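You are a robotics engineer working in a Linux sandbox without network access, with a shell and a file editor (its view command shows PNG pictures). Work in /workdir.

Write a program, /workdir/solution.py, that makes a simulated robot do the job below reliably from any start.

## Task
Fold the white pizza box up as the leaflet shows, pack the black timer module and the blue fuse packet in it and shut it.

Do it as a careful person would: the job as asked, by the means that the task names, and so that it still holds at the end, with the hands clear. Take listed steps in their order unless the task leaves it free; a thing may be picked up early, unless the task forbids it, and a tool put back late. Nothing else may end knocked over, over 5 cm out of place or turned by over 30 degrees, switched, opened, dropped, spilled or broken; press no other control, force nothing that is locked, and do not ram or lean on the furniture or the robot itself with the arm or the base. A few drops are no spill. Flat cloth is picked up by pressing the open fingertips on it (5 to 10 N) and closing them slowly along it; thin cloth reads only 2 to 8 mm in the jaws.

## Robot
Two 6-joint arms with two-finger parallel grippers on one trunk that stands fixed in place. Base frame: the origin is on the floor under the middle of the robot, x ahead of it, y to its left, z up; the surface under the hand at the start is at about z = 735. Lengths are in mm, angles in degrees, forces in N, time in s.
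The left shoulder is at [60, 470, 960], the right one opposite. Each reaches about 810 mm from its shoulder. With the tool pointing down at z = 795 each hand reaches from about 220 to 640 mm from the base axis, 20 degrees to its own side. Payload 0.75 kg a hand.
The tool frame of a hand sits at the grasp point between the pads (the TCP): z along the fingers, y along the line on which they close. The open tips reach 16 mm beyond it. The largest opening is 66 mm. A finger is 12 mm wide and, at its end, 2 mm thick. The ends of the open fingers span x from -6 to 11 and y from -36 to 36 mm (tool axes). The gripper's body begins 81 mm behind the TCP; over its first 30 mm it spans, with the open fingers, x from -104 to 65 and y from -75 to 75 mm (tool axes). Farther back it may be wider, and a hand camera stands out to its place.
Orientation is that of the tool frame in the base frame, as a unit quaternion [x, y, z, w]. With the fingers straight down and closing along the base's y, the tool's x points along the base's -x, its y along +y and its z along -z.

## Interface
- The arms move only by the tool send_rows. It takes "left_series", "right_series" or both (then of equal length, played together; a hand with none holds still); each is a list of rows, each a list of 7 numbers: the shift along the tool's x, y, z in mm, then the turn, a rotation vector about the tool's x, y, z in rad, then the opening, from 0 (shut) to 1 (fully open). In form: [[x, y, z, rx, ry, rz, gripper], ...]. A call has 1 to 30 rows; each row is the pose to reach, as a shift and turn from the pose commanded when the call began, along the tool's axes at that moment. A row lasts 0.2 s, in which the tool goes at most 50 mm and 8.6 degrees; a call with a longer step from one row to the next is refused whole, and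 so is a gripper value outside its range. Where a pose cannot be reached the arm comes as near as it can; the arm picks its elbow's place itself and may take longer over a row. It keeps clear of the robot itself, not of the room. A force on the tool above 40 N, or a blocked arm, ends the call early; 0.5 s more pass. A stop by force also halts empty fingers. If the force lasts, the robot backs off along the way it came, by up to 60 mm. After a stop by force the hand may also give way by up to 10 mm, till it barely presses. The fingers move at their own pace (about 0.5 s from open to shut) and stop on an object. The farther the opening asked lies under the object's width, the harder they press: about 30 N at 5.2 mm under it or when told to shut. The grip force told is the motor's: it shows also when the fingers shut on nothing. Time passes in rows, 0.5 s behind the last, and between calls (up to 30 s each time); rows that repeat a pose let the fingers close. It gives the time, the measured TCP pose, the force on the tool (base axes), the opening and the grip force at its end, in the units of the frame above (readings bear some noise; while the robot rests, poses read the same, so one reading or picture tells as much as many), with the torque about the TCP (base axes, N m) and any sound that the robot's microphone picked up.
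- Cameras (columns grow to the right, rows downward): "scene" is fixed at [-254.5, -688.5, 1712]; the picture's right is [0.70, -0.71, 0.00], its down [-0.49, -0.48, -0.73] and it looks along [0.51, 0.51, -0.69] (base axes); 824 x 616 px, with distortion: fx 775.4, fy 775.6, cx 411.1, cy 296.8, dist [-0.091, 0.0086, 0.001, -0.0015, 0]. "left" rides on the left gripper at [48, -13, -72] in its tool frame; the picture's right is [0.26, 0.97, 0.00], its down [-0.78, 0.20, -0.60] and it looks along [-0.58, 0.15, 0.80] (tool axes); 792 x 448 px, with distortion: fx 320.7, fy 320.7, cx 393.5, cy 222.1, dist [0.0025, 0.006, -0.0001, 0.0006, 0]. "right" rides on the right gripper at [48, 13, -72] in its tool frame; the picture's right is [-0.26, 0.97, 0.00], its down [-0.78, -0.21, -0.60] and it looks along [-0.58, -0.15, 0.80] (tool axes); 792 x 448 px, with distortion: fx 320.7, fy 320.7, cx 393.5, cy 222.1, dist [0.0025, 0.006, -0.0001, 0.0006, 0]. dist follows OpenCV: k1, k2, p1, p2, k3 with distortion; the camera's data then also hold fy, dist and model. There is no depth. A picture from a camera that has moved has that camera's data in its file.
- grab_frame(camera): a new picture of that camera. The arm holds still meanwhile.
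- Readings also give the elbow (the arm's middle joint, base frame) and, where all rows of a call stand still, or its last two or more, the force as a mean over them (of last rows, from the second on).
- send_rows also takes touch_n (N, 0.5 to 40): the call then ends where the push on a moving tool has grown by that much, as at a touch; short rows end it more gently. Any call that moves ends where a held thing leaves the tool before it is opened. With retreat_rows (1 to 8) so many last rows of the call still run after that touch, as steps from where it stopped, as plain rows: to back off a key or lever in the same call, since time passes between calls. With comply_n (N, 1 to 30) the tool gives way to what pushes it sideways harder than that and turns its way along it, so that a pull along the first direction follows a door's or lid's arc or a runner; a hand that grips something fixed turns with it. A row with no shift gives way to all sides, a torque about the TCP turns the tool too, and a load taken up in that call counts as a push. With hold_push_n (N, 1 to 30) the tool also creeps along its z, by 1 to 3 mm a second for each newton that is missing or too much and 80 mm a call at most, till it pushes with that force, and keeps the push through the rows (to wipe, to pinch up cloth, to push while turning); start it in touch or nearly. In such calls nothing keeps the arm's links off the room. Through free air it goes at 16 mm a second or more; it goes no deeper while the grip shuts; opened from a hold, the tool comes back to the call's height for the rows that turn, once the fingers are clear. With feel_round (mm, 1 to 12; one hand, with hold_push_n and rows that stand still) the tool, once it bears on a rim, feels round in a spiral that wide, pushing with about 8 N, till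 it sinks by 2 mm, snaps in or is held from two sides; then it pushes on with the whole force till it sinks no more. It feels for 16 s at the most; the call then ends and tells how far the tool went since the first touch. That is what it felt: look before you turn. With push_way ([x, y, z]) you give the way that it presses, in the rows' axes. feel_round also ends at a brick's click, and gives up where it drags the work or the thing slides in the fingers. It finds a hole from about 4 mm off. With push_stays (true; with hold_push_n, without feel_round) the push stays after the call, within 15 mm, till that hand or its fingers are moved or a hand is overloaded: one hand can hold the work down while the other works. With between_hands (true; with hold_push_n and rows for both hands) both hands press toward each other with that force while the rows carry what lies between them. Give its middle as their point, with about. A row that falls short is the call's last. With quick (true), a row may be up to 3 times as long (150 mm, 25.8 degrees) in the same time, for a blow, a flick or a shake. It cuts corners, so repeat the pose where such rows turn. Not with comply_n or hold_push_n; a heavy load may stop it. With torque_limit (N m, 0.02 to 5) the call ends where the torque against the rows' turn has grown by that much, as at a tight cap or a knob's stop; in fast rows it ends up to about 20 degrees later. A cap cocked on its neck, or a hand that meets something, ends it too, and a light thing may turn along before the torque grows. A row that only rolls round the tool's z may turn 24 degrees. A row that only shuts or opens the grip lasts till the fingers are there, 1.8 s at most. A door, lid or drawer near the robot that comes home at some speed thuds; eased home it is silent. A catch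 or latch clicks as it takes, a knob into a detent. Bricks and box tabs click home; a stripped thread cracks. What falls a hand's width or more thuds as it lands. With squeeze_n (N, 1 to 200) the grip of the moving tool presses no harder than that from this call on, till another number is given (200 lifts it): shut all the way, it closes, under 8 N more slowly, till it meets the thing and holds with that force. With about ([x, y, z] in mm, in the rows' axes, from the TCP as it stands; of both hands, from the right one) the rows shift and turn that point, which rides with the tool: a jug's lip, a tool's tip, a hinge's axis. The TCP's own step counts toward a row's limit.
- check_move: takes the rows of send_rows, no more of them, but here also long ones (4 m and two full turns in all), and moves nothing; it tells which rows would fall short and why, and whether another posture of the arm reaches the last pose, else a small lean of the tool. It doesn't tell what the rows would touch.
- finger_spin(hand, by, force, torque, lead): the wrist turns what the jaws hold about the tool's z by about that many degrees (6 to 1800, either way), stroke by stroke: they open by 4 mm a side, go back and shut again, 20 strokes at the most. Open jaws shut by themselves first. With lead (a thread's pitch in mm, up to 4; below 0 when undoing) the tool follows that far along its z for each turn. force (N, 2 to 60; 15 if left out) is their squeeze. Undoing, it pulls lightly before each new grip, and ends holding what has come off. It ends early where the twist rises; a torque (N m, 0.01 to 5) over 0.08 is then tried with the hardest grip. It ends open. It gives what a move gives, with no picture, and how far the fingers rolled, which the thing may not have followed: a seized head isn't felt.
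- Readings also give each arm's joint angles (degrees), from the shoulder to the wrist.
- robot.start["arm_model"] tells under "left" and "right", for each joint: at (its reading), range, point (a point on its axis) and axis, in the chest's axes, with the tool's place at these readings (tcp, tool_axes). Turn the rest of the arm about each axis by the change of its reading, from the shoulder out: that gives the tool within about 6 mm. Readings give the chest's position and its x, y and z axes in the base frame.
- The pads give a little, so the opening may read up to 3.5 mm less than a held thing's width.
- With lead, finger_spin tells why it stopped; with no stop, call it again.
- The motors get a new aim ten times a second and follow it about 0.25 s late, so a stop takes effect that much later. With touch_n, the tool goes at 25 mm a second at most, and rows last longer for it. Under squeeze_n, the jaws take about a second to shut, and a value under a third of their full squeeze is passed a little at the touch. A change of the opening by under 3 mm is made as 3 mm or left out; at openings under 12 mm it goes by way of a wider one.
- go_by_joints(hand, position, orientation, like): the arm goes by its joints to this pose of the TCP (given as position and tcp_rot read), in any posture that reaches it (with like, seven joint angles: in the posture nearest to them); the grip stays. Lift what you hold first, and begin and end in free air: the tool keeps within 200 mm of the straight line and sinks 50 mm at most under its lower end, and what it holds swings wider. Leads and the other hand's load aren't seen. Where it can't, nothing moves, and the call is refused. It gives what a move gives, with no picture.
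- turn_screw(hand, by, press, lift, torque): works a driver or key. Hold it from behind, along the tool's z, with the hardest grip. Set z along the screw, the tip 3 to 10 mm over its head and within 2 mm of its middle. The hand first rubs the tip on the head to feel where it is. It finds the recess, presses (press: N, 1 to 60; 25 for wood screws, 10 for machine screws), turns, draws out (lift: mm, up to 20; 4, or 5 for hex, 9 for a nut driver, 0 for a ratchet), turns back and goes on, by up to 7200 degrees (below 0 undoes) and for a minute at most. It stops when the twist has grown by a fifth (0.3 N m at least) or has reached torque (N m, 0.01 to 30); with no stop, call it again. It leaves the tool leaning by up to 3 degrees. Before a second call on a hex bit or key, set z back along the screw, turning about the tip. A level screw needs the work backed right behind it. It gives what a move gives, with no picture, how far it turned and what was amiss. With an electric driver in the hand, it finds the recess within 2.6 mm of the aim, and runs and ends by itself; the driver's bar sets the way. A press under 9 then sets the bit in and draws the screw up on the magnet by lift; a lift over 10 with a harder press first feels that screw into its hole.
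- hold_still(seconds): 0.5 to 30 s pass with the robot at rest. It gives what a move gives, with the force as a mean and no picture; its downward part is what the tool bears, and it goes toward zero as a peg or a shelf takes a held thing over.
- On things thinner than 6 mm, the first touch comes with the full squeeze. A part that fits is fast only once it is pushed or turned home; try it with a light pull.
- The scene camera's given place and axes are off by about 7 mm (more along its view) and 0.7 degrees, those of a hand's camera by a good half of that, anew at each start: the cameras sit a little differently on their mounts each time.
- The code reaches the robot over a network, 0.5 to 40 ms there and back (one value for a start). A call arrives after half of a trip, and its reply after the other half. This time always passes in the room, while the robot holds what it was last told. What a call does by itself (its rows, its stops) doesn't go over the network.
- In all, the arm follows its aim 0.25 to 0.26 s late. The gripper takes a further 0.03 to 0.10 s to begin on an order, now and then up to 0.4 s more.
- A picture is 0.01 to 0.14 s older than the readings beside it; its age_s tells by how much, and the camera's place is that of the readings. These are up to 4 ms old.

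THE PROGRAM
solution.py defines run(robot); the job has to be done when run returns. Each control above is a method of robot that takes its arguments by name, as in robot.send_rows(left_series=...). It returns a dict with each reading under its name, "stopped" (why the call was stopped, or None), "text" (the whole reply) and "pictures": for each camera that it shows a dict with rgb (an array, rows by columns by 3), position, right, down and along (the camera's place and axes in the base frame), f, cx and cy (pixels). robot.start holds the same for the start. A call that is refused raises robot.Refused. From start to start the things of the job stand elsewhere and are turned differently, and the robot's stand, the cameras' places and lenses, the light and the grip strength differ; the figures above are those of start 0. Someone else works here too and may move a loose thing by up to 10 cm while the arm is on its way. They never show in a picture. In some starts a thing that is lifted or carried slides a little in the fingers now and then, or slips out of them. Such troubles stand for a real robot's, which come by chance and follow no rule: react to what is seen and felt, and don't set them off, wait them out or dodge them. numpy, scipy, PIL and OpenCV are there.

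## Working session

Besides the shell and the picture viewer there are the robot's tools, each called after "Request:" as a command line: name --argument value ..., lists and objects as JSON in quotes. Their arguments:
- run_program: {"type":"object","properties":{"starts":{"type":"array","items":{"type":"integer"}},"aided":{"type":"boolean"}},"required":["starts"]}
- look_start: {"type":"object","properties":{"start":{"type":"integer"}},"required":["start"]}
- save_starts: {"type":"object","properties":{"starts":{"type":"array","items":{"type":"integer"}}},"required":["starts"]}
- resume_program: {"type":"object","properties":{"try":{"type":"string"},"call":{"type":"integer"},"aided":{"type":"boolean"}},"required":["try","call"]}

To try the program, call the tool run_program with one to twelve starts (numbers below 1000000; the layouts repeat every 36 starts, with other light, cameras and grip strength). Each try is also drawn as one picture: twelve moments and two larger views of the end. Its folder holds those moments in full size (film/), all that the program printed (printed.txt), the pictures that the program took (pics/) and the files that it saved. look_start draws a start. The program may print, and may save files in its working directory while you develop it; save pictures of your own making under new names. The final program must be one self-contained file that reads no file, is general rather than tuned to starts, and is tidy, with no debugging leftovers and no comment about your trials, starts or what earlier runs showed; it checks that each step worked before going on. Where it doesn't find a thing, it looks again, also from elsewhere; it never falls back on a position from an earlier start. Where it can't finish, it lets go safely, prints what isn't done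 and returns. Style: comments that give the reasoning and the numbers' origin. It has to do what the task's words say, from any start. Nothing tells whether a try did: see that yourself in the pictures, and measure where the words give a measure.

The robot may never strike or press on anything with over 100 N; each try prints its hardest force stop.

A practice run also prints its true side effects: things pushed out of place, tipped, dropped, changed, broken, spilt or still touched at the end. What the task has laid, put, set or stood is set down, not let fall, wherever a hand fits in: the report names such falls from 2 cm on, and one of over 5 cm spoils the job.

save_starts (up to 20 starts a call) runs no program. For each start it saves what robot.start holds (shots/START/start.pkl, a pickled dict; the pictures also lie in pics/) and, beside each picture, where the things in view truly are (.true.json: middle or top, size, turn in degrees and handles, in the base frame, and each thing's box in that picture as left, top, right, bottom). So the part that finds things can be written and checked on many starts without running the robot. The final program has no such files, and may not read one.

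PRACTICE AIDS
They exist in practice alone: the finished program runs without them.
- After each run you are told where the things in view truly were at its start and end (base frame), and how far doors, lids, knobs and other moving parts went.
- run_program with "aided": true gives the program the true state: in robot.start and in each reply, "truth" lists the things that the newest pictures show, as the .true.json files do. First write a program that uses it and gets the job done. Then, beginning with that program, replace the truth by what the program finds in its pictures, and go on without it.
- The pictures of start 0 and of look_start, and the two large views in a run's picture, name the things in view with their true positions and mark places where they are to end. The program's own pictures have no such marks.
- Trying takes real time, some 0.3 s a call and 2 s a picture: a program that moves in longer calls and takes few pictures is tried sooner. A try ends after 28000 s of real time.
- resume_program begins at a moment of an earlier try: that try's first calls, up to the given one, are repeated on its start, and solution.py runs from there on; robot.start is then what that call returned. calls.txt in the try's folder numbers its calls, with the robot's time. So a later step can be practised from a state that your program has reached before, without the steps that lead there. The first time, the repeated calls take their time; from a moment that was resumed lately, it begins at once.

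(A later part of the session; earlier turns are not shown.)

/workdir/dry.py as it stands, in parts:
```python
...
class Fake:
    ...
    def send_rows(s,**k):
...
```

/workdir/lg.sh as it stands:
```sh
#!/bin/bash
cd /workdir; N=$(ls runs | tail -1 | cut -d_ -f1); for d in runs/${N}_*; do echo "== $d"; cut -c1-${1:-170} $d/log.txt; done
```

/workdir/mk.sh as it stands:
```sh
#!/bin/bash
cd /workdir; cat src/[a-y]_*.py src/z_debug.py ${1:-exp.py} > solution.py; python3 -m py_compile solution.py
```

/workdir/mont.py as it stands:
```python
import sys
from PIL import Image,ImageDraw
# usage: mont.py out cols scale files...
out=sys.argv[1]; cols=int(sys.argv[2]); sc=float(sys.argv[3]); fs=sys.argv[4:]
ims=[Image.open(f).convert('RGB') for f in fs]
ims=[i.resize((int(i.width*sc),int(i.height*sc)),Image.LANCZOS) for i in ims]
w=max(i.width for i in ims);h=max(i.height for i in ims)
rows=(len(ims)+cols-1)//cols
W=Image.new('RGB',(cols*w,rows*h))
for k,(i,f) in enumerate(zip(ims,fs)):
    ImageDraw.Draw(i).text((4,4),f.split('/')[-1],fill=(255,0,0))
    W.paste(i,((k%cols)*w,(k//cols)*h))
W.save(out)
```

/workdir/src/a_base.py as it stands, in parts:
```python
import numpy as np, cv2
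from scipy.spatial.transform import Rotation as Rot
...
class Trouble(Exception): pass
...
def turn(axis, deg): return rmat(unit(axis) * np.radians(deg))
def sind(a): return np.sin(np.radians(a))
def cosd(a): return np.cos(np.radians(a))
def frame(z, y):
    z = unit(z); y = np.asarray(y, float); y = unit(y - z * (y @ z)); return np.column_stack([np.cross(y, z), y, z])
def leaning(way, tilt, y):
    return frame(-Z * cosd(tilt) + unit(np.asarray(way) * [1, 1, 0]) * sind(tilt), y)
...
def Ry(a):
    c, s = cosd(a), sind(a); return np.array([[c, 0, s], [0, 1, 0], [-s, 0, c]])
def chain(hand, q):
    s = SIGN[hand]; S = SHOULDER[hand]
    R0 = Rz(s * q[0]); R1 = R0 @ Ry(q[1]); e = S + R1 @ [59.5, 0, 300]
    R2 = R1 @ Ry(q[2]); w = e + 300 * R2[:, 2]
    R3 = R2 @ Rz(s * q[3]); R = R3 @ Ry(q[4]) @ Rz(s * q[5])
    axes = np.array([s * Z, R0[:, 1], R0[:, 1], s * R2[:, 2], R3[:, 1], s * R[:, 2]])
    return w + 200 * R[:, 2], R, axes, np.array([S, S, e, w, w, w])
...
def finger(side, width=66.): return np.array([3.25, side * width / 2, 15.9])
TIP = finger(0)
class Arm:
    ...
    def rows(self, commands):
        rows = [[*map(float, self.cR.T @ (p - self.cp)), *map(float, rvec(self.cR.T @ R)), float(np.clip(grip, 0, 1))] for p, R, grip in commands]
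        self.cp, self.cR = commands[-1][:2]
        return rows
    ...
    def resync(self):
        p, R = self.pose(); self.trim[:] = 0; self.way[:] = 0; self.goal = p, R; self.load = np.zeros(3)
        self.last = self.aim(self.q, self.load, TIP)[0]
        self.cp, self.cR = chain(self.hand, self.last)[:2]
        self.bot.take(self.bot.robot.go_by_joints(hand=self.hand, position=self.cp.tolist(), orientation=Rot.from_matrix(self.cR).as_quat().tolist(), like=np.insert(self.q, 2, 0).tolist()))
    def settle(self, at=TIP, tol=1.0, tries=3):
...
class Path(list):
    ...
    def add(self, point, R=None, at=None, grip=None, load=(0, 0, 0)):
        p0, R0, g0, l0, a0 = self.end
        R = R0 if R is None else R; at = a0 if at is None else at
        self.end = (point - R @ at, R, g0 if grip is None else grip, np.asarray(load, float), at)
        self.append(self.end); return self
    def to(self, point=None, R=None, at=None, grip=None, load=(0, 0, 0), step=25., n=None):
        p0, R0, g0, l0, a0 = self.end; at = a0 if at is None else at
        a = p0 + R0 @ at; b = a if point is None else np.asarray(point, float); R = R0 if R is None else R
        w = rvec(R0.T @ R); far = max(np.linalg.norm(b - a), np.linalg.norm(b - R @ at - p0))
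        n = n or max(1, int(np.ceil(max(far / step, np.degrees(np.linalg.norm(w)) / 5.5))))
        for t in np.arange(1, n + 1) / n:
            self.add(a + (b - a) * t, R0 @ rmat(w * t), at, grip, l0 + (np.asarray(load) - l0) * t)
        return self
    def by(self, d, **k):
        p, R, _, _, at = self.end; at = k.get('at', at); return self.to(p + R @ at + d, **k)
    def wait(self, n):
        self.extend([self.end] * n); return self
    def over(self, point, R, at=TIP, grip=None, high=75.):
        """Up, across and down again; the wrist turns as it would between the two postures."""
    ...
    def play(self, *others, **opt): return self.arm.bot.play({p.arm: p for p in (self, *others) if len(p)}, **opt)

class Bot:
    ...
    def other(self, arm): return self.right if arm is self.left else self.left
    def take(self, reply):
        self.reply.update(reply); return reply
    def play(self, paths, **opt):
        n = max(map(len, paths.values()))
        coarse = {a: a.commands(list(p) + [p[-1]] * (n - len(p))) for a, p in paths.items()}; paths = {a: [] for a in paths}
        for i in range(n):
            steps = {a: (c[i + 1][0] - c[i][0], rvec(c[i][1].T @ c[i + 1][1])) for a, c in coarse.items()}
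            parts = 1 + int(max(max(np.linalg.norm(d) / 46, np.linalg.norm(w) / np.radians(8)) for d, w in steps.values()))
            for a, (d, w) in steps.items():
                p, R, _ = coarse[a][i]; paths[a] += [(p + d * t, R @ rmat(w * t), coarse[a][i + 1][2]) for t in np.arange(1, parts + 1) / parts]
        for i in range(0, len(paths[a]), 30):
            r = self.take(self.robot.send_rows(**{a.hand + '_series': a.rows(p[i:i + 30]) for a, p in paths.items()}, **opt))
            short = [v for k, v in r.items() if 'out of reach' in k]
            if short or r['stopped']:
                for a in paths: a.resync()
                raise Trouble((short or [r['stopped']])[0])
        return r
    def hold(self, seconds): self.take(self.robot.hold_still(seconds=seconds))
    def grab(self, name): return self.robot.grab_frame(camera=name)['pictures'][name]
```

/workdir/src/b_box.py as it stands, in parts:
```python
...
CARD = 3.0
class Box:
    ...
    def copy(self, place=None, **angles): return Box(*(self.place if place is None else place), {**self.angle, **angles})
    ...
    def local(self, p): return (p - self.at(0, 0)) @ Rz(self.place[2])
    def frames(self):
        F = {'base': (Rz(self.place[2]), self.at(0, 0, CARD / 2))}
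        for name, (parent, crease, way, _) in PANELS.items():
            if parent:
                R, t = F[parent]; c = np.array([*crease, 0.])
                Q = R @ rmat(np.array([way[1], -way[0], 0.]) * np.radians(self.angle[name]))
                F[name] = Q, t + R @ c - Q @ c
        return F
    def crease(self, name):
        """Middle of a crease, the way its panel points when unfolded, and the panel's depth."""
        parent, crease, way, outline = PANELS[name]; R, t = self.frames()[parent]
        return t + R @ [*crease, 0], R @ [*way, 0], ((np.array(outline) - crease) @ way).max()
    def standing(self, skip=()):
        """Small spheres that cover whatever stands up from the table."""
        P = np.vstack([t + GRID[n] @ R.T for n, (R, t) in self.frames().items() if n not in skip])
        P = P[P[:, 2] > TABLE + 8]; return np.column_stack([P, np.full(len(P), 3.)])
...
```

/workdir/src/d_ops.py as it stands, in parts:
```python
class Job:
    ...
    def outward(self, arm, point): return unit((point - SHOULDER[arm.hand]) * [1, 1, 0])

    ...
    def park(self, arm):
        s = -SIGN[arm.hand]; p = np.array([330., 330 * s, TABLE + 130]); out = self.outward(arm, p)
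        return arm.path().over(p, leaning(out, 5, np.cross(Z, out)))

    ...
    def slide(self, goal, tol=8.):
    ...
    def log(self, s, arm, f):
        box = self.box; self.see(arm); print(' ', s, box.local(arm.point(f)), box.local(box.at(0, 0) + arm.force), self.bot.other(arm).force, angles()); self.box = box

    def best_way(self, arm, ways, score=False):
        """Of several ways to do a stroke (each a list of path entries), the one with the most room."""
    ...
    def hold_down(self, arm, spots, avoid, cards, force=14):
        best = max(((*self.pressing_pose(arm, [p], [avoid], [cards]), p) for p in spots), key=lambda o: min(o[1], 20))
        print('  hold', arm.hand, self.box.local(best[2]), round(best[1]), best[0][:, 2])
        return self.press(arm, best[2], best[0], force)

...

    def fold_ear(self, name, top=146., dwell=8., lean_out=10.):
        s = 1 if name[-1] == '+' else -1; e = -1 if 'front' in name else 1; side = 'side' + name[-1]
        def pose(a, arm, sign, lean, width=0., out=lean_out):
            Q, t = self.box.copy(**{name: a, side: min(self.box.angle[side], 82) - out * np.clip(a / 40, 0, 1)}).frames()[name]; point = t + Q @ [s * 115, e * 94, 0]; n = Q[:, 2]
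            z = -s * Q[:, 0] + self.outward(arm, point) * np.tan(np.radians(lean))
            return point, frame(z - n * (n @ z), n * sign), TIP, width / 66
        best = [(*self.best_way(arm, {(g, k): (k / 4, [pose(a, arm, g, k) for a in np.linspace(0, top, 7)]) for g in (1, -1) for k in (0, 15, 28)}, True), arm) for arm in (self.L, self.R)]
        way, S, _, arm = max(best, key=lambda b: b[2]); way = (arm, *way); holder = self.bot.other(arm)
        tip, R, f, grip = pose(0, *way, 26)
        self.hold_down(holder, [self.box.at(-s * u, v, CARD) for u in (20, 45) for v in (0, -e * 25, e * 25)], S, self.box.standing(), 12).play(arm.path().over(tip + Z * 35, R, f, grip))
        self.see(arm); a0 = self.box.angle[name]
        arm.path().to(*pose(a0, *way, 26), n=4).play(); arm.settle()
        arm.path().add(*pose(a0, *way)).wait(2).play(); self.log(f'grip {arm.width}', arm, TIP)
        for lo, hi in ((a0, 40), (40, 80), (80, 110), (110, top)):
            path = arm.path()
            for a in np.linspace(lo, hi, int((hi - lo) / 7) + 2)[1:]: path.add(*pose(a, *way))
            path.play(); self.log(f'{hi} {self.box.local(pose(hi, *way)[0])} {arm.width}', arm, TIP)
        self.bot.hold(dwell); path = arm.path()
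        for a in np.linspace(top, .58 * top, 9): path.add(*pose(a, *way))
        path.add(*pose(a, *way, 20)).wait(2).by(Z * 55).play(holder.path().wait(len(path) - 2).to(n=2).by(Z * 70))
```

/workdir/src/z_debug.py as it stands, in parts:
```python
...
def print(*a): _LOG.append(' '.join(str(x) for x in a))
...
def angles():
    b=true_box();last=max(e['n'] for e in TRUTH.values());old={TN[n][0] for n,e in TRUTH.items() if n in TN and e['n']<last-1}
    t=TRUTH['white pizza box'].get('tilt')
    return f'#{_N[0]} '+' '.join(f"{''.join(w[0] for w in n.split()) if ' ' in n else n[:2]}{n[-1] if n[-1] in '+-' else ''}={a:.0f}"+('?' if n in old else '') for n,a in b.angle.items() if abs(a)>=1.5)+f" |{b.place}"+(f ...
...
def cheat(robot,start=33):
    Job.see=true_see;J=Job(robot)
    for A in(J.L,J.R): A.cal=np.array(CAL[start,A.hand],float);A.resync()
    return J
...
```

```bash
cd /workdir; ./lg.sh 220
```

```text
== runs/030_start33
  way left (1, 15) -9
  way right (-1, 28) -229
  hold right [-20. -25.   3.] 18 [ 0.3  0.4 -0.9]
  grip 1.8 [ 96.  -93.4  24.3] [ 2.2 -8.   0.6] [-2.7 -3.3 19.3] #13 si-=82 si+=82 |[427.6 122.4  44.3]
  40 [ 77.  -85.6  31. ] 1.9 [ 78.1 -84.1  29.3] [-1.8  6.6 -0.2] [-1.  -1.8 17.4] #16 si-=82 si+=74 fe+=39 |[427.6 123.2  44.7]
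  80 [ 65.4 -64.4  34.9] 1.9 [ 62.2 -63.1  29.6] [  2.3 -11.4  -5.3] [-1.2 -1.6 17.9] #19 si-=82 si+=82 fe+=80 |[427.6 123.2  44.7]
  110 [ 66.9 -46.   34.4] 2.2 [ 61.9 -43.2  25.9] [  1.2 -10.3  -6.6] [ 1.7  0.5 16.8] #22 si-=82 si+=88 fe+=111 |[426.7 124.4  45.4]
  146.0 [ 79.9 -28.5  30.1] 2.1 [ 81.6 -26.6  29.2] [ 2.8 -6.1 -2.8] [ 0.9 -1.3 15.7] #25 si-=82 si+=75 fe+=146 |[426.4 124.6  45.7]
#28 si-=82 si+=66 fe+=86 |[426.6 125.1  45.5]
  way left (-1, 28) 1
  way right (1, 0) 18
  hold left [20.  0.  3.] 26 [ 0.2 -0.5 -0.9]
  grip 1.8 [-96.1 -94.1  22.9] [7.3 0.6 0.2] [-5.3  3.3 20.5] #36 si-=81 si+=66 fe+=86 |[427.  124.7  45.5]
  40 [-77.1 -85.6  31.1] 1.8 [-76.8 -86.5  30.4] [ 6.6  0.7 -2.1] [-3.5  3.8 20.1] #39 si-=71 fe-=39 si+=66 fe+=86 |[427.  124.5  45.5]
  80 [-65.5 -64.4  35. ] 1.8 [-65.4 -64.9  34.4] [-7.4 -0.5  0.9] [-4.1  2.9 19.9] #42 si-=71 fe-=79 si+=66 fe+=86 |[427.1 124.3  45.5]
  110 [-67.1 -46.   34.5] 1.8 [-67.  -46.9  33.4] [0.6 1.3 0.6] [-3.5  4.5 19.6] #45 si-=71 fe-=109 si+=66 fe+=86 |[427.  124.2  45.5]
  146.0 [-80.  -28.5  30.1] 1.8 [-79.2 -29.1  30. ] [ 6.9  2.4 -4.4] [-4.4  4.  21.5] #48 si-=71 fe-=145 si+=66 fe+=86 |[427.1 124.2  45.5]
#51 si-=71 fe-=86 si+=66 fe+=86 |[427.9 123.2  45.4]
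  way left (1, 0) 21
  way right (-1, 0) 13
  hold right [ 20. -25.   3.] 0 [ 0.4  0.5 -0.8]
  [stopped] 52 stopped in row 9 (left hand): the arm was blocked (hand on the other arm); the commanded pose is now the measured one
Traceback (most recent call last):
  File "solution.py", line 474, in run
    try: main(_Spy(robot))
         ~~~~^^^^^^^^^^^^^
  File "solution.py", line 480, in main
    J.fold_ear(n);J.see();print(angles())
    ~~~~~~~~~~^^^
  File "solution.py", line 414, in fold_ear
    self.hold_down(holder, [self.box.at(-s * u, v, CARD) for u in (20, 45) for v in (0, -e * 25, e * 25)], S, self.box.standing(), 12).play(arm.path().over(tip + Z * 35, R, f, grip))
    ~~~~~~~~~~~~~~~~~~~~~~~~~~~~~~~~~~~~~~~~~~~~~~~~~~~~~~~~~~~~~~~~~~~~~~~~~~~~~~~~~~~~~~~~~~~~~~~~~~~~~~~~~~~~~~~~~~~~~~~~~~~~~~~~~~~~~~~^^^^^^^^^^^^^^^^^^^^^^^^^^^^^^^^^^^^^^^^^^^
  File "solution.py", line 191, in play
    def play(self, *others, **opt): return self.arm.bot.play({p.arm: p for p in (self, *others) if len(p)}, **opt)
                                           ~~~~~~~~~~~~~~~~~^^^^^^^^^^^^^^^^^^^^^^^^^^^^^^^^^^^^^^^^^^^^^^^^^^^^^^
  File "solution.py", line 213, in play
    raise Trouble((short or [r['stopped']])[0])
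<run_path>.Trouble: stopped in row 9 (left hand): the arm was blocked (hand on the other arm); the commanded pose is now the measured one
```

```bash
cd /workdir
tail -8 runs/030_start33/calls.txt; head -3 runs/030_start33/calls.txt
```

```text
107 156.5 s grab_frame
108 156.6 s grab_frame
109 165.1 s hold_still
110 169.7 s send_rows
111 169.7 s grab_frame
112 172.1 s send_rows
113 172.9 s go_by_joints
114 173.6 s go_by_joints
1 0.8 s go_by_joints
2 1.5 s go_by_joints
3 1.6 s grab_frame
```

```bash
cd /workdir; python3 - <<'E'
s=open('src/d_ops.py').read()
i=s.index('    def fold_ear')
s=s[:i]+'''    def pinch_pose(self, box, name, spot, sign, lean, width=0.):
        """Fingers astride a standing panel, pointing at the table and leaning in the panel's plane."""
        Q, t = box.frames()[name]; n = Q[:, 2]
        return t + Q @ [*spot, 0], frame(-Z + n * n[2], n * sign) @ Ry(lean * sign), TIP, width / 66

    def fold_ear(self, name, arm, top=146., dwell=8.):
        s = 1 if name[-1] == '+' else -1; e = -1 if 'front' in name else 1; side = 'side' + name[-1]; holder = self.bot.other(arm)
        def pose(a, sign, lean, width=0., wall=76.):
            Q, t = self.box.copy(**{name: a, side: np.interp(a, [0, 40], [self.box.angle[side], wall])}).frames()[name]; point = t + Q @ [s * 115, e * 93, 0]; n = Q[:, 2]
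            z = -s * Q[:, 0] + self.outward(arm, point) * np.tan(np.radians(lean))
            return point, frame(z - n * (n @ z), n * sign), TIP, width / 66
        way, S = self.best_way(arm, {(g, k): (k / 4, [pose(a, g, k) for a in np.linspace(0, top, 7)]) for g in (1, -1) for k in (0, 15, 28)})
        tip, R, f, grip = pose(0, *way, 26)
        self.hold_down(holder, [self.box.at(u, v, CARD) for u in (0, -s * 50) for v in ((130, 180) if e < 0 else (-100, -135))], S, self.box.standing(), 9).play(arm.path().over(tip + Z * 35, R, f, grip))
        self.see(arm); a0 = self.box.angle[name]
        arm.path().to(*pose(a0, *way, 26), n=4).play(); arm.settle()
        arm.path().add(*pose(a0, *way)).wait(2).play(); path = arm.path()
        for a in np.linspace(a0, top, int((top - a0) / 7) + 2)[1:]: path.add(*pose(a, *way))
        path.play(); self.log(f'{self.box.local(pose(top, *way)[0])} {arm.width}', arm, TIP)
        self.bot.hold(dwell); path = arm.path()
        for a, wall in zip(np.linspace(top, .58 * top, 9), np.linspace(76, 84, 9)): path.add(*pose(a, *way, 0, wall))
        path.add(*pose(a, *way, 20, wall)).wait(2).by(Z * 55).play(holder.path().wait(len(path) - 2).to(n=2).by(Z * 70))

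    def prebend(self, name, arm, handles, spots, top=42., dwell=3.):
        """Press a panel flat and tip the rest of the box up by a standing wall, which bends the panel's crease."""
        holder = self.bot.other(arm)
        def tipped(a):
            H, d, _ = self.box.crease(name); return H, turn(np.cross(Z, d), a)
        def pose(a, handle, sign, lean, width=0.):
            point, R, at, grip = self.pinch_pose(self.box, handle[0], handle[1:], sign, lean, width); H, T = tipped(a)
            return H + T @ (point - H), T @ R, at, grip
        way, S = self.best_way(arm, {(h, g, k): (abs(k) / 6 + 8 * abs(pose(top * .6, h, g, k)[1][2, 2] + 1) * 10, [pose(a, h, g, k) for a in (0, top / 2, top)]) for h in handles for g in (1, -1) for k in (0, 15, -15, 30, -30)})
        H, T = tipped(top); cards = self.box.standing(); cards = np.vstack([cards, np.column_stack([H + (cards[:, :3] - H) @ T.T, cards[:, 3]])])
        tip, R, f, grip = pose(0, *way, 26)
        self.hold_down(holder, [self.box.at(*s, CARD) for s in spots], S, cards).play(arm.path().over(tip - R[:, 2] * 35, R, f, grip))
        self.see(arm)
        arm.path().to(*pose(0, *way, 26), n=4).play(); arm.settle()
        arm.path().add(*pose(0, *way)).wait(2).play(); path = arm.path()
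        for a in np.linspace(0, top, 12)[1:]: path.add(*pose(a, *way), load=Z * 2)
        path.play(); self.log(f'{self.box.local(pose(top, *way)[0])} {arm.width}', arm, TIP)
        self.bot.hold(dwell); path = arm.path()
        for a in np.linspace(top, .45 * top, 6): path.add(*pose(a, *way))
        path.play(); holder.path().to(n=2).by(Z * 60).play(); path = arm.path()
        for a in np.linspace(.45 * top, 0, 6): path.add(*pose(a, *way))
        path.add(*pose(0, *way, 20)).wait(2).by(-R[:, 2] * 45).play()

    def roll_front(self, arm):
        holder = self.bot.other(arm); a0 = self.box.angle['front']
        def pose(a, sign, skew):
            """a runs on past 90 by the curl of the two upper creases."""
            curl = max(a - 90, 0); V = self.box.V
            Q, t = self.box.copy(front=min(a, 90), top=curl / 2, inner=curl / 2).frames()['inner']; n = Q[:, 2]
            tilt = np.interp(a, [90, 180, 200, 225, 250], [35, 20, 8, -4, -6])
            tip = t + Q @ [0, -111.3 - 30, -CARD / 2]
            if a < 76: tip = t + Q @ [0, -152.3, -CARD / 2] + 11 * (V * sind(14) - Z * cosd(14))
            width = np.interp(a, [45, 90, 150, 180], [14, 66, 66, 46]) if a < 190 else (self.box.local(tip)[1] + 64) / cosd(tilt)
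            load = n * np.interp(a, [a0, a0 + 25, 85, 100, 200, 250], [0, 2, 2.5, 6, 6, 6]) + V * np.interp(a, [190, 250], [0, 6])
            return tip, leaning(V, tilt, sign * V) @ Ry(skew), finger(sign, width + (3 if a < 150 else 0)), width / 66, load
        way, S = self.best_way(arm, {(s, k): (abs(k) / 5, [pose(a, s, k) for a in (a0, 60, 90, 135, 180, 225, 270)]) for s in (1, -1) for k in self.SKEWS})
        tip, R, f, grip, _ = pose(a0, *way); V = self.box.V
        self.hold_down(holder, [self.box.at(u, 28, CARD) for u in (0, -20, 20)], S, self.box.standing(), 16).play(arm.path().over(tip - V * 20 + Z * 30, R, f, grip))
        self.see(arm); a0 = self.box.angle['front']; tip, R, f, grip, _ = pose(a0, *way)
        arm.path().to(tip - V * 16, R, f).play(); arm.settle(f)
        path = arm.path().to(tip, at=f, n=3); lo = a0
        for hi in (60, 90, 135, 170, 195, 215, 235, 255, 270):
            for a in np.linspace(lo, hi, int((hi - lo) / 6) + 2)[1:]: path.add(*pose(a, *way))
            path.play(); self.log(f'{hi} {self.box.local(pose(hi, *way)[0])} w{pose(hi, *way)[3] * 66:.0f}/{arm.width}', arm, pose(hi, *way)[2]); path = arm.path(); lo = hi
        path.to(grip=0, n=3).play(); self.log(f'shut {arm.width}', arm, TIP)
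        arm.path().to(grip=.45, n=3).by(Z * 60).play(); self.log(f'open', arm, TIP); holder.path().to(n=2).by(Z * 70).play()
'''
open('src/d_ops.py','w').write(s)
E
cat > exp.py <<'E'
def main(robot):
    J=cheat(robot);J.edge=245;J.see()
    J.park(J.L).play(J.park(J.R))
    J.slide((390,70,10));print(angles())
    for n in ("back ear-","back ear+"):
        J.fold_ear(n,J.L);J.see();print(angles())
    J.slide((390,50,-10));print(angles())
    J.prebend('front',J.L,[('side-',-115,40),('side+',115,40)],[(0,-88)]);J.see();print(angles())
    J.roll_front(J.R);J.see();print(angles())
    J.park(J.L).play(J.park(J.R));J.see();print(angles())
E
./mk.sh
```

```text
(no output)
```

Request:
resume_program --try "030_start33" --call 111 --aided true

```text
start 33: the program ran to its end; ended at 320 s after 97 calls; force stops 0; side effects: ship box is still touched; ship box front is still touched; ship box inner is still touched; picture: runs/031_start33/film.png
truly, at the start (base frame, mm): white pizza box middle [401.0, 39.0, 736.0], turned -3.0 degrees; black timer module middle [427.0, -329.0, 752.0], turned -172.0 degrees; white pizza box inside top [401.0, 41.0, 738.0], turned -3.0 degrees; blue fuse packet middle [416.0, -250.0, 752.0], turned -172.0 degrees; white pizza box left side middle [288.0, 46.0, 736.0], turned to 0.0 degrees (shut 90.0, open 0.0); white pizza box left back ear middle [293.0, 128.0, 736.0], turned to 0.0 degrees (shut 90.0, open 0.0); white pizza box back wall middle [405.0, 122.0, 736.0], turned to -0.0 degrees (shut 90.0, open 0.0); white pizza box front wall middle [396.0, -44.0, 736.0], turned to -0.0 degrees (shut 90.0, open 0.0); white pizza box left front ear middle [283.0, -39.0, 736.0], turned to -0.0 degrees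 (shut 90.0, open 0.0); white pizza box wall top middle [394.0, -69.0, 736.0], turned to -0.0 degrees (shut 90.0, open 0.0); white pizza box inner wall middle [393.0, -93.0, 736.0], turned to 0.0 degrees (shut 90.0, open 0.0); white pizza box left lid wing middle [308.0, 209.0, 736.0], turned to 0.0 degrees (shut 90.0, open 0.0); white pizza box lid middle [410.0, 200.0, 736.0], turned to -0.0 degrees (shut 90.0, open 0.0); white pizza box right side middle [514.0, 32.0, 736.0], turned to 0.0 degrees (shut 90.0, open 0.0); small goods board middle [421.0, -284.0, 739.0], turned -172.0 degrees; white pizza box right back ear middle [518.0, 115.0, 736.0], turned to 0.0 degrees (shut 90.0, open 0.0)
truly, at the end (base frame, mm): white pizza box middle [395.0, 44.0, 737.0], turned -9.0 degrees; black timer module middle [427.0, -329.0, 752.0], turned -172.0 degrees; white pizza box inside top [395.0, 46.0, 738.0], turned -9.0 degrees; blue fuse packet middle [416.0, -250.0, 752.0], turned -172.0 degrees; white pizza box inner wall middle [388.0, 1.0, 766.0], turned to 85.7 degrees (shut 90.0, open 0.0); white pizza box wall top middle [386.0, -14.0, 781.0], turned to 58.8 degrees (shut 90.0, open 0.0); white pizza box front wall middle [386.0, -17.0, 758.0], turned to 89.9 degrees (shut 90.0, open 0.0); white pizza box back wall middle [408.0, 126.0, 736.0], turned to 0.1 degrees (shut 90.0, open 0.0); white pizza box left back ear middle [337.0, 114.0, 759.0], turned to 85.9 degrees (shut 90.0, open 0.0); white pizza box left front ear middle [321.0, -2.0, 760.0], turned to 92.1 degrees (shut 90.0, open 0.0); white pizza box left side middle [303.0, 59.0, 758.0], turned to 86.2 degrees (shut 90.0, open 0.0); white pizza box right back ear middle [472.0, 92.0, 759.0],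 turned to 86.4 degrees (shut 90.0, open 0.0); white pizza box right side middle [487.0, 30.0, 758.0], turned to 86.2 degrees (shut 90.0, open 0.0); white pizza box lid middle [420.0, 203.0, 737.0], turned to 0.2 degrees (shut 90.0, open 0.0); white pizza box left lid wing middle [319.0, 222.0, 737.0], turned to 1.3 degrees (shut 90.0, open 0.0); white pizza box right lid wing middle [522.0, 190.0, 737.0], turned to 1.3 degrees (shut 90.0, open 0.0)
truly, parts that move: white pizza box left side turns from 90 (shut) to 0 (open) degrees: 0 at the start, 0 to 86.3 on the way, 86.2 at the end; white pizza box left back ear turns from 90 (shut) to 0 (open) degrees: 0 at the start, -1.3 to 145.2 on the way, 85.9 at the end; white pizza box back wall turns from 90 (shut) to 0 (open) degrees: -0 at the start, -0.2 to 0.1 on the way, 0.1 at the end; white pizza box front wall turns from 90 (shut) to 0 (open) degrees: -0 at the start, -0.1 to 92.6 on the way, 89.9 at the end; white pizza box left front ear turns from 90 (shut) to 0 (open) degrees: -0 at the start, -1.4 to 145.7 on the way, 92.1 at the end; white pizza box wall top turns from 90 (shut) to 0 (open) degrees: -0 at the start, -0 to 58.8 on the way, 58.8 at the end; white pizza box inner wall turns from 90 (shut) to 0 (open) degrees: 0 at the start, 0 to 85.7 on the way, 85.7 at the end; white pizza box left lid wing turns from 90 (shut) to 0 (open) degrees: 0 at the start, 0 to 1.4 on the way, 1.3 at the end
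i
    ~~~~~~~~~^^
  File "solution.py", line 191, in play
    def play(self, *others, **opt): return self.arm.bot.play({p.arm: p for p in (self, *others) if len(p)}, **opt)
                                           ~~~~~~~~~~~~~~~~~^^^^^^^^^^^^^^^^^^^^^^^^^^^^^^^^^^^^^^^^^^^^^^^^^^^^^^
  File "solution.py", line 213, in play
    raise Trouble((short or [r['stopped']])[0])
<run_path>.Trouble: stopped in row 4 (right hand): the held thing left the tool; the commanded pose is now the measured one
```

```bash
cd /workdir; ./lg.sh 220
```

```text
== runs/031_start33
slide [-38.  -53.2 -35.4] 1 [ 60. 185.   3.] [-65. -85.   3.] 30 29
slide [-17.3  -0.8  -6.6] 1 [ 60. 185.   3.] [-65. -85.   3.] 30 30
slide [-11.7   3.   -2.9] 1 [ 60. 185.   3.] [-65. -85.   3.] 30 30
slide [-8.9  2.2 -1.8] 1 [ 60. 185.   3.] [-65. -85.   3.] 30 30
#17 si-=71 fe-=86 si+=66? fe+=86 |[397.5  68.   11.4]
  way left (1, 0) 1
  hold right [   0. -100.    3.] 29 [ 0.2  0.3 -0.9]
  [-78.3  29.3  29. ] 1.8 [-75.2  28.1  29.2] [ 1.1  0.7 -0.4] [-3.5 -4.1 16.9] #28 si-=76 fe-=86 be-=144 si+=66 fe+=86? |[397.8  68.5  11.3]
#31 si-=82 fe-=86 be-=86 si+=66 fe+=86? |[398.4  69.   11.4]
  way left (-1, 0) 11
  hold right [  -0. -100.    3.] 30 [ 0.2  0.3 -0.9]
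  [78.3 29.3 29. ] 1.8 [78.  29.7 29.2] [-3.9  5.  -0.6] [-4.5 -4.2 17.6] #41 si-=82 fe-=86 be-=86 si+=76 fe+=86? be+=146 |[398.4  69.7  11.5]
#44 si-=82 fe-=86 be-=86 si+=82 fe+=86 be+=86 |[398.7  70.1  11.5]
slide [ -8.7 -20.1 -21.5] 1 [-60. 185.   3.] [-65. -85.   3.] 30 30
slide [-11.2  -0.1  -5.8] 1 [-60. 185.   3.] [ 65. -85.   3.] 29 30
slide [-8.   3.6 -2.4] 1 [-60. 185.   3.] [ 65. -85.   3.] 29 30
#54 si-=82? fe-=86 be-=86 si+=82 fe+=86 be+=86 |[395.7  47.2  -8.5]
  way left (('side-', -115, 40), 1, -15) 15
  hold right [  0. -88.   3.] 30 [ 0.1  0.6 -0.8]
  [-94.9  -1.6  86.7] 1.8 [-94.4  -1.5  87.4] [-2.5  5.2 -0.2] [-3.2 -6.4 24.4] #65 fr=42 si-=82 fe-=86 be-=86 si+=82 fe+=86 be+=86 |[391.3  17.3  -7. ] t43
#70 fr=19 si-=82 fe-=86 be-=86 si+=82 fe+=86 be+=86 |[393.9  45.5  -8.8]
  way right (1, 0) 7
  hold left [-20.  28.   3.] 6 [ 0.1 -0.6 -0.8]
  60 [   0.  -105.5   68.7] w31/31.0 [   2.7 -104.6   70.9] [ 0.  -2.1 -2. ] [-5.2  3.8 26.1] #80 fr=54 to=8 in=6 si-=82 fe-=86 be-=86 si+=82 fe+=86 be+=86 |[394.6  44.4  -8.8]
  90 [  0.  -63.   81.3] w66/65.8 [  0.7 -59.5  85.1] [-1.1 -4.2  0.8] [-3.6  3.7 25.3] #83 fr=87 to=7 in=6 si-=82 fe-=89 be-=86 si+=82 fe+=89 be+=86 |[394.9  44.3  -8.9]
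  135 [  0.  -38.7  73.1] w66/66.0 [ -1.6 -34.8  75.4] [-1.  -5.   4.7] [-3.3  4.6 25.7] #86 fr=93 to=28 in=13 si-=81 fe-=107 be-=86 si+=81 fe+=89? be+=86 |[394.8  44.2  -9. ]
  170 [  0.  -27.8  56.4] w53/52.6 [ -1.6 -28.5  54.2] [-2.7 -6.1  8.9] [-4.2  4.3 24.8] #89 fr=92 to=55 in=21 si-=82 fe-=103 be-=86 si+=82 fe+=89? be+=86 |[394.8  44.2  -9. ]
  195 [  0.  -26.7  42.3] w38/37.8 [ -1.5 -27.3  45.1] [-4.2 -8.1 13.6] [-3.6  3.3 24. ] #92 fr=92 to=58 in=38 si-=84 fe-=102 be-=86 si+=84 fe+=89? be+=86 |[394.9  44.3  -8.9]
  215 [  0.  -30.   31.7] w34/34.5 [ -0.5 -28.5  38.9] [-3.8 -7.7 13.4] [-3.2  3.8 25.2] #95 fr=91 to=49 in=61 si-=85 fe-=100 be-=86 si+=85 fe+=89? be+=86 |[394.9  44.3  -9. ]
  [stopped] 96 stopped in row 4 (right hand): the held thing left the tool; the commanded pose is now the measured one
Traceback (most recent call last):
  File "solution.py", line 523, in run
    try: main(_Spy(robot))
         ~~~~^^^^^^^^^^^^^
  File "solution.py", line 534, in main
    J.roll_front(J.R);J.see();print(angles())
    ~~~~~~~~~~~~^^^^^
  File "solution.py", line 471, in roll_front
    path.play(); self.log(f'{hi} {self.box.local(pose(hi, *way)[0])} w{pose(hi, *way)[3] * 66:.0f}/{arm.width}', arm, pose(hi, *way)[2]); path = arm.path(); lo = hi
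    ~~~~~~~~~^^
  File "solution.py", line 191, in play
    def play(self, *others, **opt): return self.arm.bot.play({p.arm: p for p in (self, *others) if len(p)}, **opt)
                                           ~~~~~~~~~~~~~~~~~^^^^^^^^^^^^^^^^^^^^^^^^^^^^^^^^^^^^^^^^^^^^^^^^^^^^^^
  File "solution.py", line 213, in play
    raise Trouble((short or [r['stopped']])[0])
<run_path>.Trouble: stopped in row 4 (right hand): the held thing left the tool; the commanded pose is now the measured one
```

```bash
cd /workdir; P=$(ls runs/031_start33/pics/*right.png | tail -4); S=$(ls runs/031_start33/pics/*scene.png | tail -2); python3 mont.py tmp/m.png 2 0.8 $P $S
```

```text
(no output)
```

View /workdir/tmp/m.png

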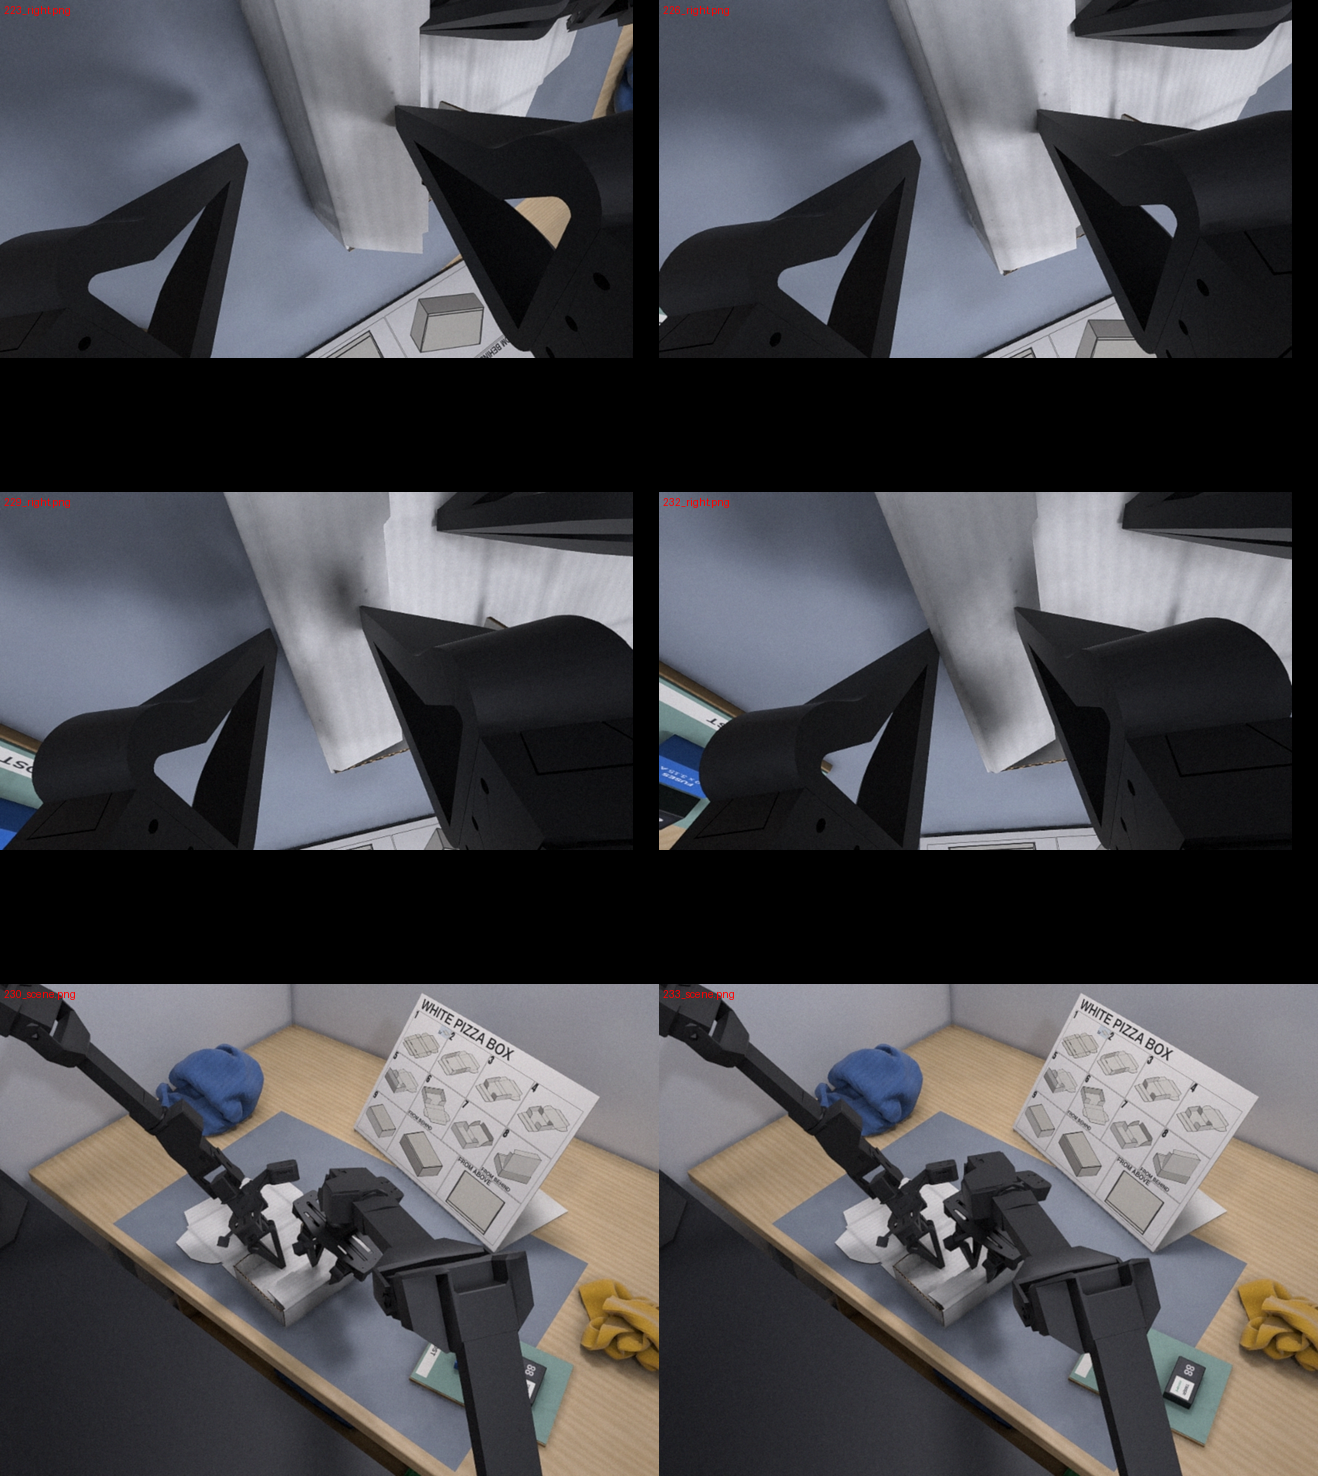

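```bash
cd /workdir
python3 - <<'E'
import pickle
R=pickle.load(open('/workdir/runs/031_start33/rec.pkl','rb'))
for i,(k,kw,r) in list(enumerate(R,1))[-5:]:
    print(i,k,r.get('stopped'),r.get('left_ft_force'),r.get('right_ft_force'),r.get('right_position'),r.get('right_grip_width'),r.get('right_grip_force'))
E
python3 - <<'E'
s=open('/workdir/src/a_base.py').read()
old=s[s.index("        for i in range(0, len(paths[a]), 30):"):s.index("    def hold(self")]
new='''        i = 0
        while i < len(paths[a]):
            r = self.take(self.robot.send_rows(**{a.hand + '_series': a.rows(p[i:i + 30]) for a, p in paths.items()}, **opt))
            short = [v for k, v in r.items() if 'out of reach' in k]
            if r['stopped'] and 'left the tool' in r['stopped'] and not short:
                i += int(re.search(r'row (\\d+)', r['stopped'])[1]); self.let_go = True
                for a, p in paths.items(): a.command(*p[i - 1][:2])
            elif short or r['stopped']:
                for a in paths: a.resync()
                raise Trouble((short or [r['stopped']])[0])
            else: i += 30
        return r
'''
s=s.replace(old,new)
s=s.replace("import numpy as np, cv2","import re\nimport numpy as np, cv2")
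s=s.replace('''        self.cp, self.cR = chain(self.hand, self.last)[:2]
        self.bot.take(''','''        self.command(*chain(self.hand, self.last)[:2])
    def command(self, p, R):
        self.cp, self.cR = p, R
        self.bot.take(''')
open('/workdir/src/a_base.py','w').write(s)
E
cat > exp.py <<'E'
def main(robot):
    J=cheat(robot);J.edge=245;J.see();J.see()
    J.roll_front(J.R);J.see();print(angles())
    J.park(J.L).play(J.park(J.R));J.see();print(angles())
E
./mk.sh; grep -n "" runs/031_start33/calls.txt | sed -n 178,184p
```

```text
93 send_rows None [-3.2, 3.8, 25.2] [-4.9, -7.0, 13.4] [389.3, 1.7, 787.4] 34.5 0.0
94 grab_frame None None None None None None
95 grab_frame None None None None None None
96 send_rows stopped in row 4 (right hand): the held thing left the tool; the commanded pose is now the measured one [-0.3, -0.3, 1.9] [-1.4, -1.8, 0.3] [389.8, -1.4, 771.9] 28.1 1.8
97 go_by_joints None [-0.6, -0.1, 2.5] [-1.4, -2.6, -1.2] [389.7, -1.6, 772.4] 28.1 2.6
178:178 292.4 s send_rows
179:179 293.9 s send_rows
180:180 296.9 s send_rows
181:181 296.9 s grab_frame
182:182 301.6 s send_rows
183:183 301.6 s grab_frame
184:184 301.6 s grab_frame
```

Request:
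resume_program --try "031_start33" --call 181 --aided true

```text
start 33: the program ran to its end; ended at 330 s after 47 calls; force stops 0; side effects: none; picture: runs/032_start33/film.png
truly, at the start (base frame, mm): white pizza box middle [401.0, 39.0, 736.0], turned -3.0 degrees; black timer module middle [427.0, -329.0, 752.0], turned -172.0 degrees; white pizza box inside top [401.0, 41.0, 738.0], turned -3.0 degrees; blue fuse packet middle [416.0, -250.0, 752.0], turned -172.0 degrees; white pizza box left side middle [288.0, 46.0, 736.0], turned to 0.0 degrees (shut 90.0, open 0.0); white pizza box left back ear middle [293.0, 128.0, 736.0], turned to 0.0 degrees (shut 90.0, open 0.0); white pizza box back wall middle [405.0, 122.0, 736.0], turned to -0.0 degrees (shut 90.0, open 0.0); white pizza box front wall middle [396.0, -44.0, 736.0], turned to -0.0 degrees (shut 90.0, open 0.0); white pizza box left front ear middle [283.0, -39.0, 736.0], turned to -0.0 degrees (shut 90.0, open 0.0); white pizza box wall top middle [394.0, -69.0, 736.0], turned to -0.0 degrees (shut 90.0, open 0.0); white pizza box inner wall middle [393.0, -93.0, 736.0], turned to 0.0 degrees (shut 90.0, open 0.0); white pizza box left lid wing middle [308.0, 209.0, 736.0], turned to 0.0 degrees (shut 90.0, open 0.0); white pizza box lid middle [410.0, 200.0, 736.0], turned to -0.0 degrees (shut 90.0, open 0.0); white pizza box right side middle [514.0, 32.0, 736.0], turned to 0.0 degrees (shut 90.0, open 0.0); small goods board middle [421.0, -284.0, 739.0], turned -172.0 degrees; white pizza box right back ear middle [518.0, 115.0, 736.0], turned to 0.0 degrees (shut 90.0, open 0.0)
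truly, at the end (base frame, mm): white pizza box middle [396.0, 44.0, 737.0], turned -9.0 degrees; black timer module middle [427.0, -329.0, 752.0], turned -172.0 degrees; white pizza box inside top [396.0, 46.0, 738.0], turned -9.0 degrees; blue fuse packet middle [416.0, -250.0, 752.0], turned -172.0 degrees; small goods board middle [421.0, -284.0, 739.0], turned -172.0 degrees; white pizza box left lid wing middle [320.0, 222.0, 737.0], turned to 1.3 degrees (shut 90.0, open 0.0); white pizza box lid flap middle [432.0, 276.0, 737.0], turned to 0.1 degrees (shut 90.0, open 0.0); white pizza box lid middle [421.0, 203.0, 737.0], turned to 0.1 degrees (shut 90.0, open 0.0); white pizza box left back ear middle [336.0, 114.0, 761.0], turned to 85.9 degrees (shut 90.0, open 0.0); white pizza box back wall middle [409.0, 126.0, 737.0], turned to -0.0 degrees (shut 90.0, open 0.0); white pizza box right lid wing middle [523.0, 190.0, 737.0], turned to 1.3 degrees (shut 90.0, open 0.0); white pizza box left side middle [303.0, 58.0, 758.0], turned to 81.9 degrees (shut 90.0, open 0.0); white pizza box right back ear middle [475.0, 92.0, 761.0], turned to 86.4 degrees (shut 90.0, open 0.0); white pizza box wall top middle [383.0, -44.0, 774.0], turned to 35.1 degrees (shut 90.0, open 0.0); yellow towel middle [609.0, -437.0, 759.0], its own corners [[627.0, -353.0, 738.0], [683.0, -443.0, 740.0], [641.0, -587.0, 748.0], [632.0, -372.0, 775.0]], 24% lying open; white pizza box inner wall middle [385.0, -26.0, 789.0], turned to 59.7 degrees (shut 90.0, open 0.0)
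truly, parts that move: white pizza box left side turns from 90 (shut) to 0 (open) degrees: 0 at the start, 0 to 88 on the way, 81.9 at the end; white pizza box left back ear turns from 90 (shut) to 0 (open) degrees: 0 at the start, -1.3 to 145.2 on the way, 85.9 at the end; white pizza box back wall turns from 90 (shut) to 0 (open) degrees: -0 at the start, -0.2 to -0 on the way, -0 at the end; white pizza box front wall turns from 90 (shut) to 0 (open) degrees: -0 at the start, -0.1 to 92.8 on the way, 51.5 at the end; white pizza box left front ear turns from 90 (shut) to 0 (open) degrees: -0 at the start, -0 to 107.9 on the way, 86.4 at the end; white pizza box wall top turns from 90 (shut) to 0 (open) degrees: -0 at the start, -0 to 67.4 on the way, 35.1 at the end; white pizza box inner wall turns from 90 (shut) to 0 (open) degrees: 0 at the start, 0 to 112.6 on the way, 59.7 at the end; white pizza box left lid wing turns from 90 (shut) to 0 (open) degrees: 0 at the start, 0 to 1.3 on the way, 1.3 at the end
```

```bash
cd /workdir; ./lg.sh 220
```

```text
== runs/032_start33
  way right (1, 0) 7
  hold left [-20.  28.   3.] 6 [ 0.1 -0.6 -0.8]
  60 [   0.  -105.5   68.7] w31/31.2 [   1.6 -104.5   69.9] [-0.3 -3.3 -2.4] [-2.9  5.1 25.8] #13 fr=55 to=7 in=6 si-=82 fe-=86 be-=86 si+=82 fe+=86 be+=86 |[394.5  44.4  -8.7]
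  90 [  0.  -63.   81.3] w66/65.4 [  0.4 -60.9  84.2] [-1.  -3.7  1.6] [-3.6  5.  25.5] #16 fr=86 to=7 in=6 si-=82 fe-=89 be-=86 si+=82 fe+=89 be+=86 |[394.8  44.4  -8.9]
  135 [  0.  -38.7  73.1] w66/65.5 [ -1.8 -35.4  73.4] [-1.4 -4.9  4.6] [-3.9  3.9 25.8] #19 fr=93 to=28 in=13 si-=81 fe-=108 be-=86 si+=81 fe+=89? be+=86 |[394.8  44.3  -9. ]
  170 [  0.  -27.8  56.4] w53/52.4 [ -2.1 -28.7  54.3] [-2.7 -6.2  8.1] [-2.8  5.3 25. ] #22 fr=92 to=55 in=22 si-=82 fe-=102 be-=86 si+=82 fe+=89? be+=86 |[394.8  44.2  -8.9]
  195 [  0.  -26.7  42.3] w38/38.5 [ -1.5 -28.1  44.1] [-4.  -8.8 13.1] [-3.1  5.1 24.7] #25 fr=92 to=53 in=46 si-=84 fe-=101 be-=86 si+=84 fe+=89? be+=86 |[394.8  44.2  -8.9]
  215 [  0.  -30.   31.7] w34/35.5 [ -0.8 -31.2  29.7] [-2.7 -4.5  5.8] [-2.8  4.3 26.1] #28 fr=91 to=59 in=68 si-=85 fe-=94 be-=86 si+=85 fe+=89? be+=86 |[394.9  44.3  -8.9]
  235 [  0.  -36.6  22.8] w28/27.6 [ -0.8 -36.3  23.5] [-4.  -6.7  7.3] [-2.9  4.  25. ] #31 fr=91 to=61 in=81 si-=86 fe-=93 be-=86 si+=86 fe+=89? be+=86 |[394.9  44.4  -9. ]
  255 [  0.  -45.5  16.8] w19/19.6 [ -0.4 -44.5  23.5] [1.3 1.2 4.4] [-4.1  4.7 26.3] #34 fr=91 to=60 in=97 si-=87 fe-=92 be-=86 si+=87 fe+=89? be+=86 |[395.   44.3  -9. ]
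  270 [  0.  -53.2  14.5] w11/13.0 [  0.3 -51.8  23.5] [0.3 2.2 5.8] [-3.9  5.  25.9] #37 fr=91 to=61 in=110 si-=87 fe-=91 be-=86 si+=87 fe+=89? be+=86 |[395.1  44.3  -8.9]
  shut 8.8 [  0.2 -58.8  23. ] [-0.7 -1.1  5.6] [-3.2  4.6 25.2] #40 fr=91 to=67 in=113 si-=88 fe-=90 be-=86 si+=88 fe+=89? be+=86 |[395.4  44.5  -8.8]
  open [ -0.6 -58.3  74.2] [ 0.1  1.2 -1.7] [-2.5  4.4 24.8] #43 fr=52 to=35 in=60 si-=82 fe-=86 be-=86 si+=82 fe+=87 be+=86 |[395.5  44.4  -8.8]
#45 fr=52 to=35 in=60 si-=82 fe-=86 be-=86 si+=82 fe+=87 be+=86 |[396.2  43.9  -8.8]
#47 fr=52? to=35 in=60 si-=82 fe-=86? be-=86 si+=82? fe+=87? be+=86 |[396.3  43.8  -8.8]
```

```bash
cd /workdir; python3 - <<'E'
s=open('/workdir/src/a_base.py').read()
s=s.replace("                for a, p in paths.items(): a.command(*p[i - 1][:2])\n","                for a in (self.left, self.right): a.command(*(paths[a][i - 1][:2] if a in paths else (a.cp, a.cR)))\n")
s=s.replace("                for a in paths: a.resync()\n","                self.left.resync(); self.right.resync()\n")
open('/workdir/src/a_base.py','w').write(s)
s=open('/workdir/src/d_ops.py').read()
s=s.replace('''        arm.path().to(grip=.45, n=3).by(Z * 60).play(); self.log(f'open\'''','''        for F in (10, 18, 26):
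            arm.path().to(load=-Z * F, n=3).wait(2).play(); self.log(f'push {F} {arm.width}', arm, TIP)
        arm.path().to(n=3).play(); self.log(f'eased {arm.width}', arm, TIP)
        arm.path().to(grip=.45, n=3).by(Z * 60).play(); self.log(f'open\'''')
s=s.replace("for hi in (60, 90, 135, 170, 195, 215, 235, 255, 270):","for hi in (170, 215, 245, 270):")
open('/workdir/src/d_ops.py','w').write(s)
E
./mk.sh
```

```text
(no output)
```

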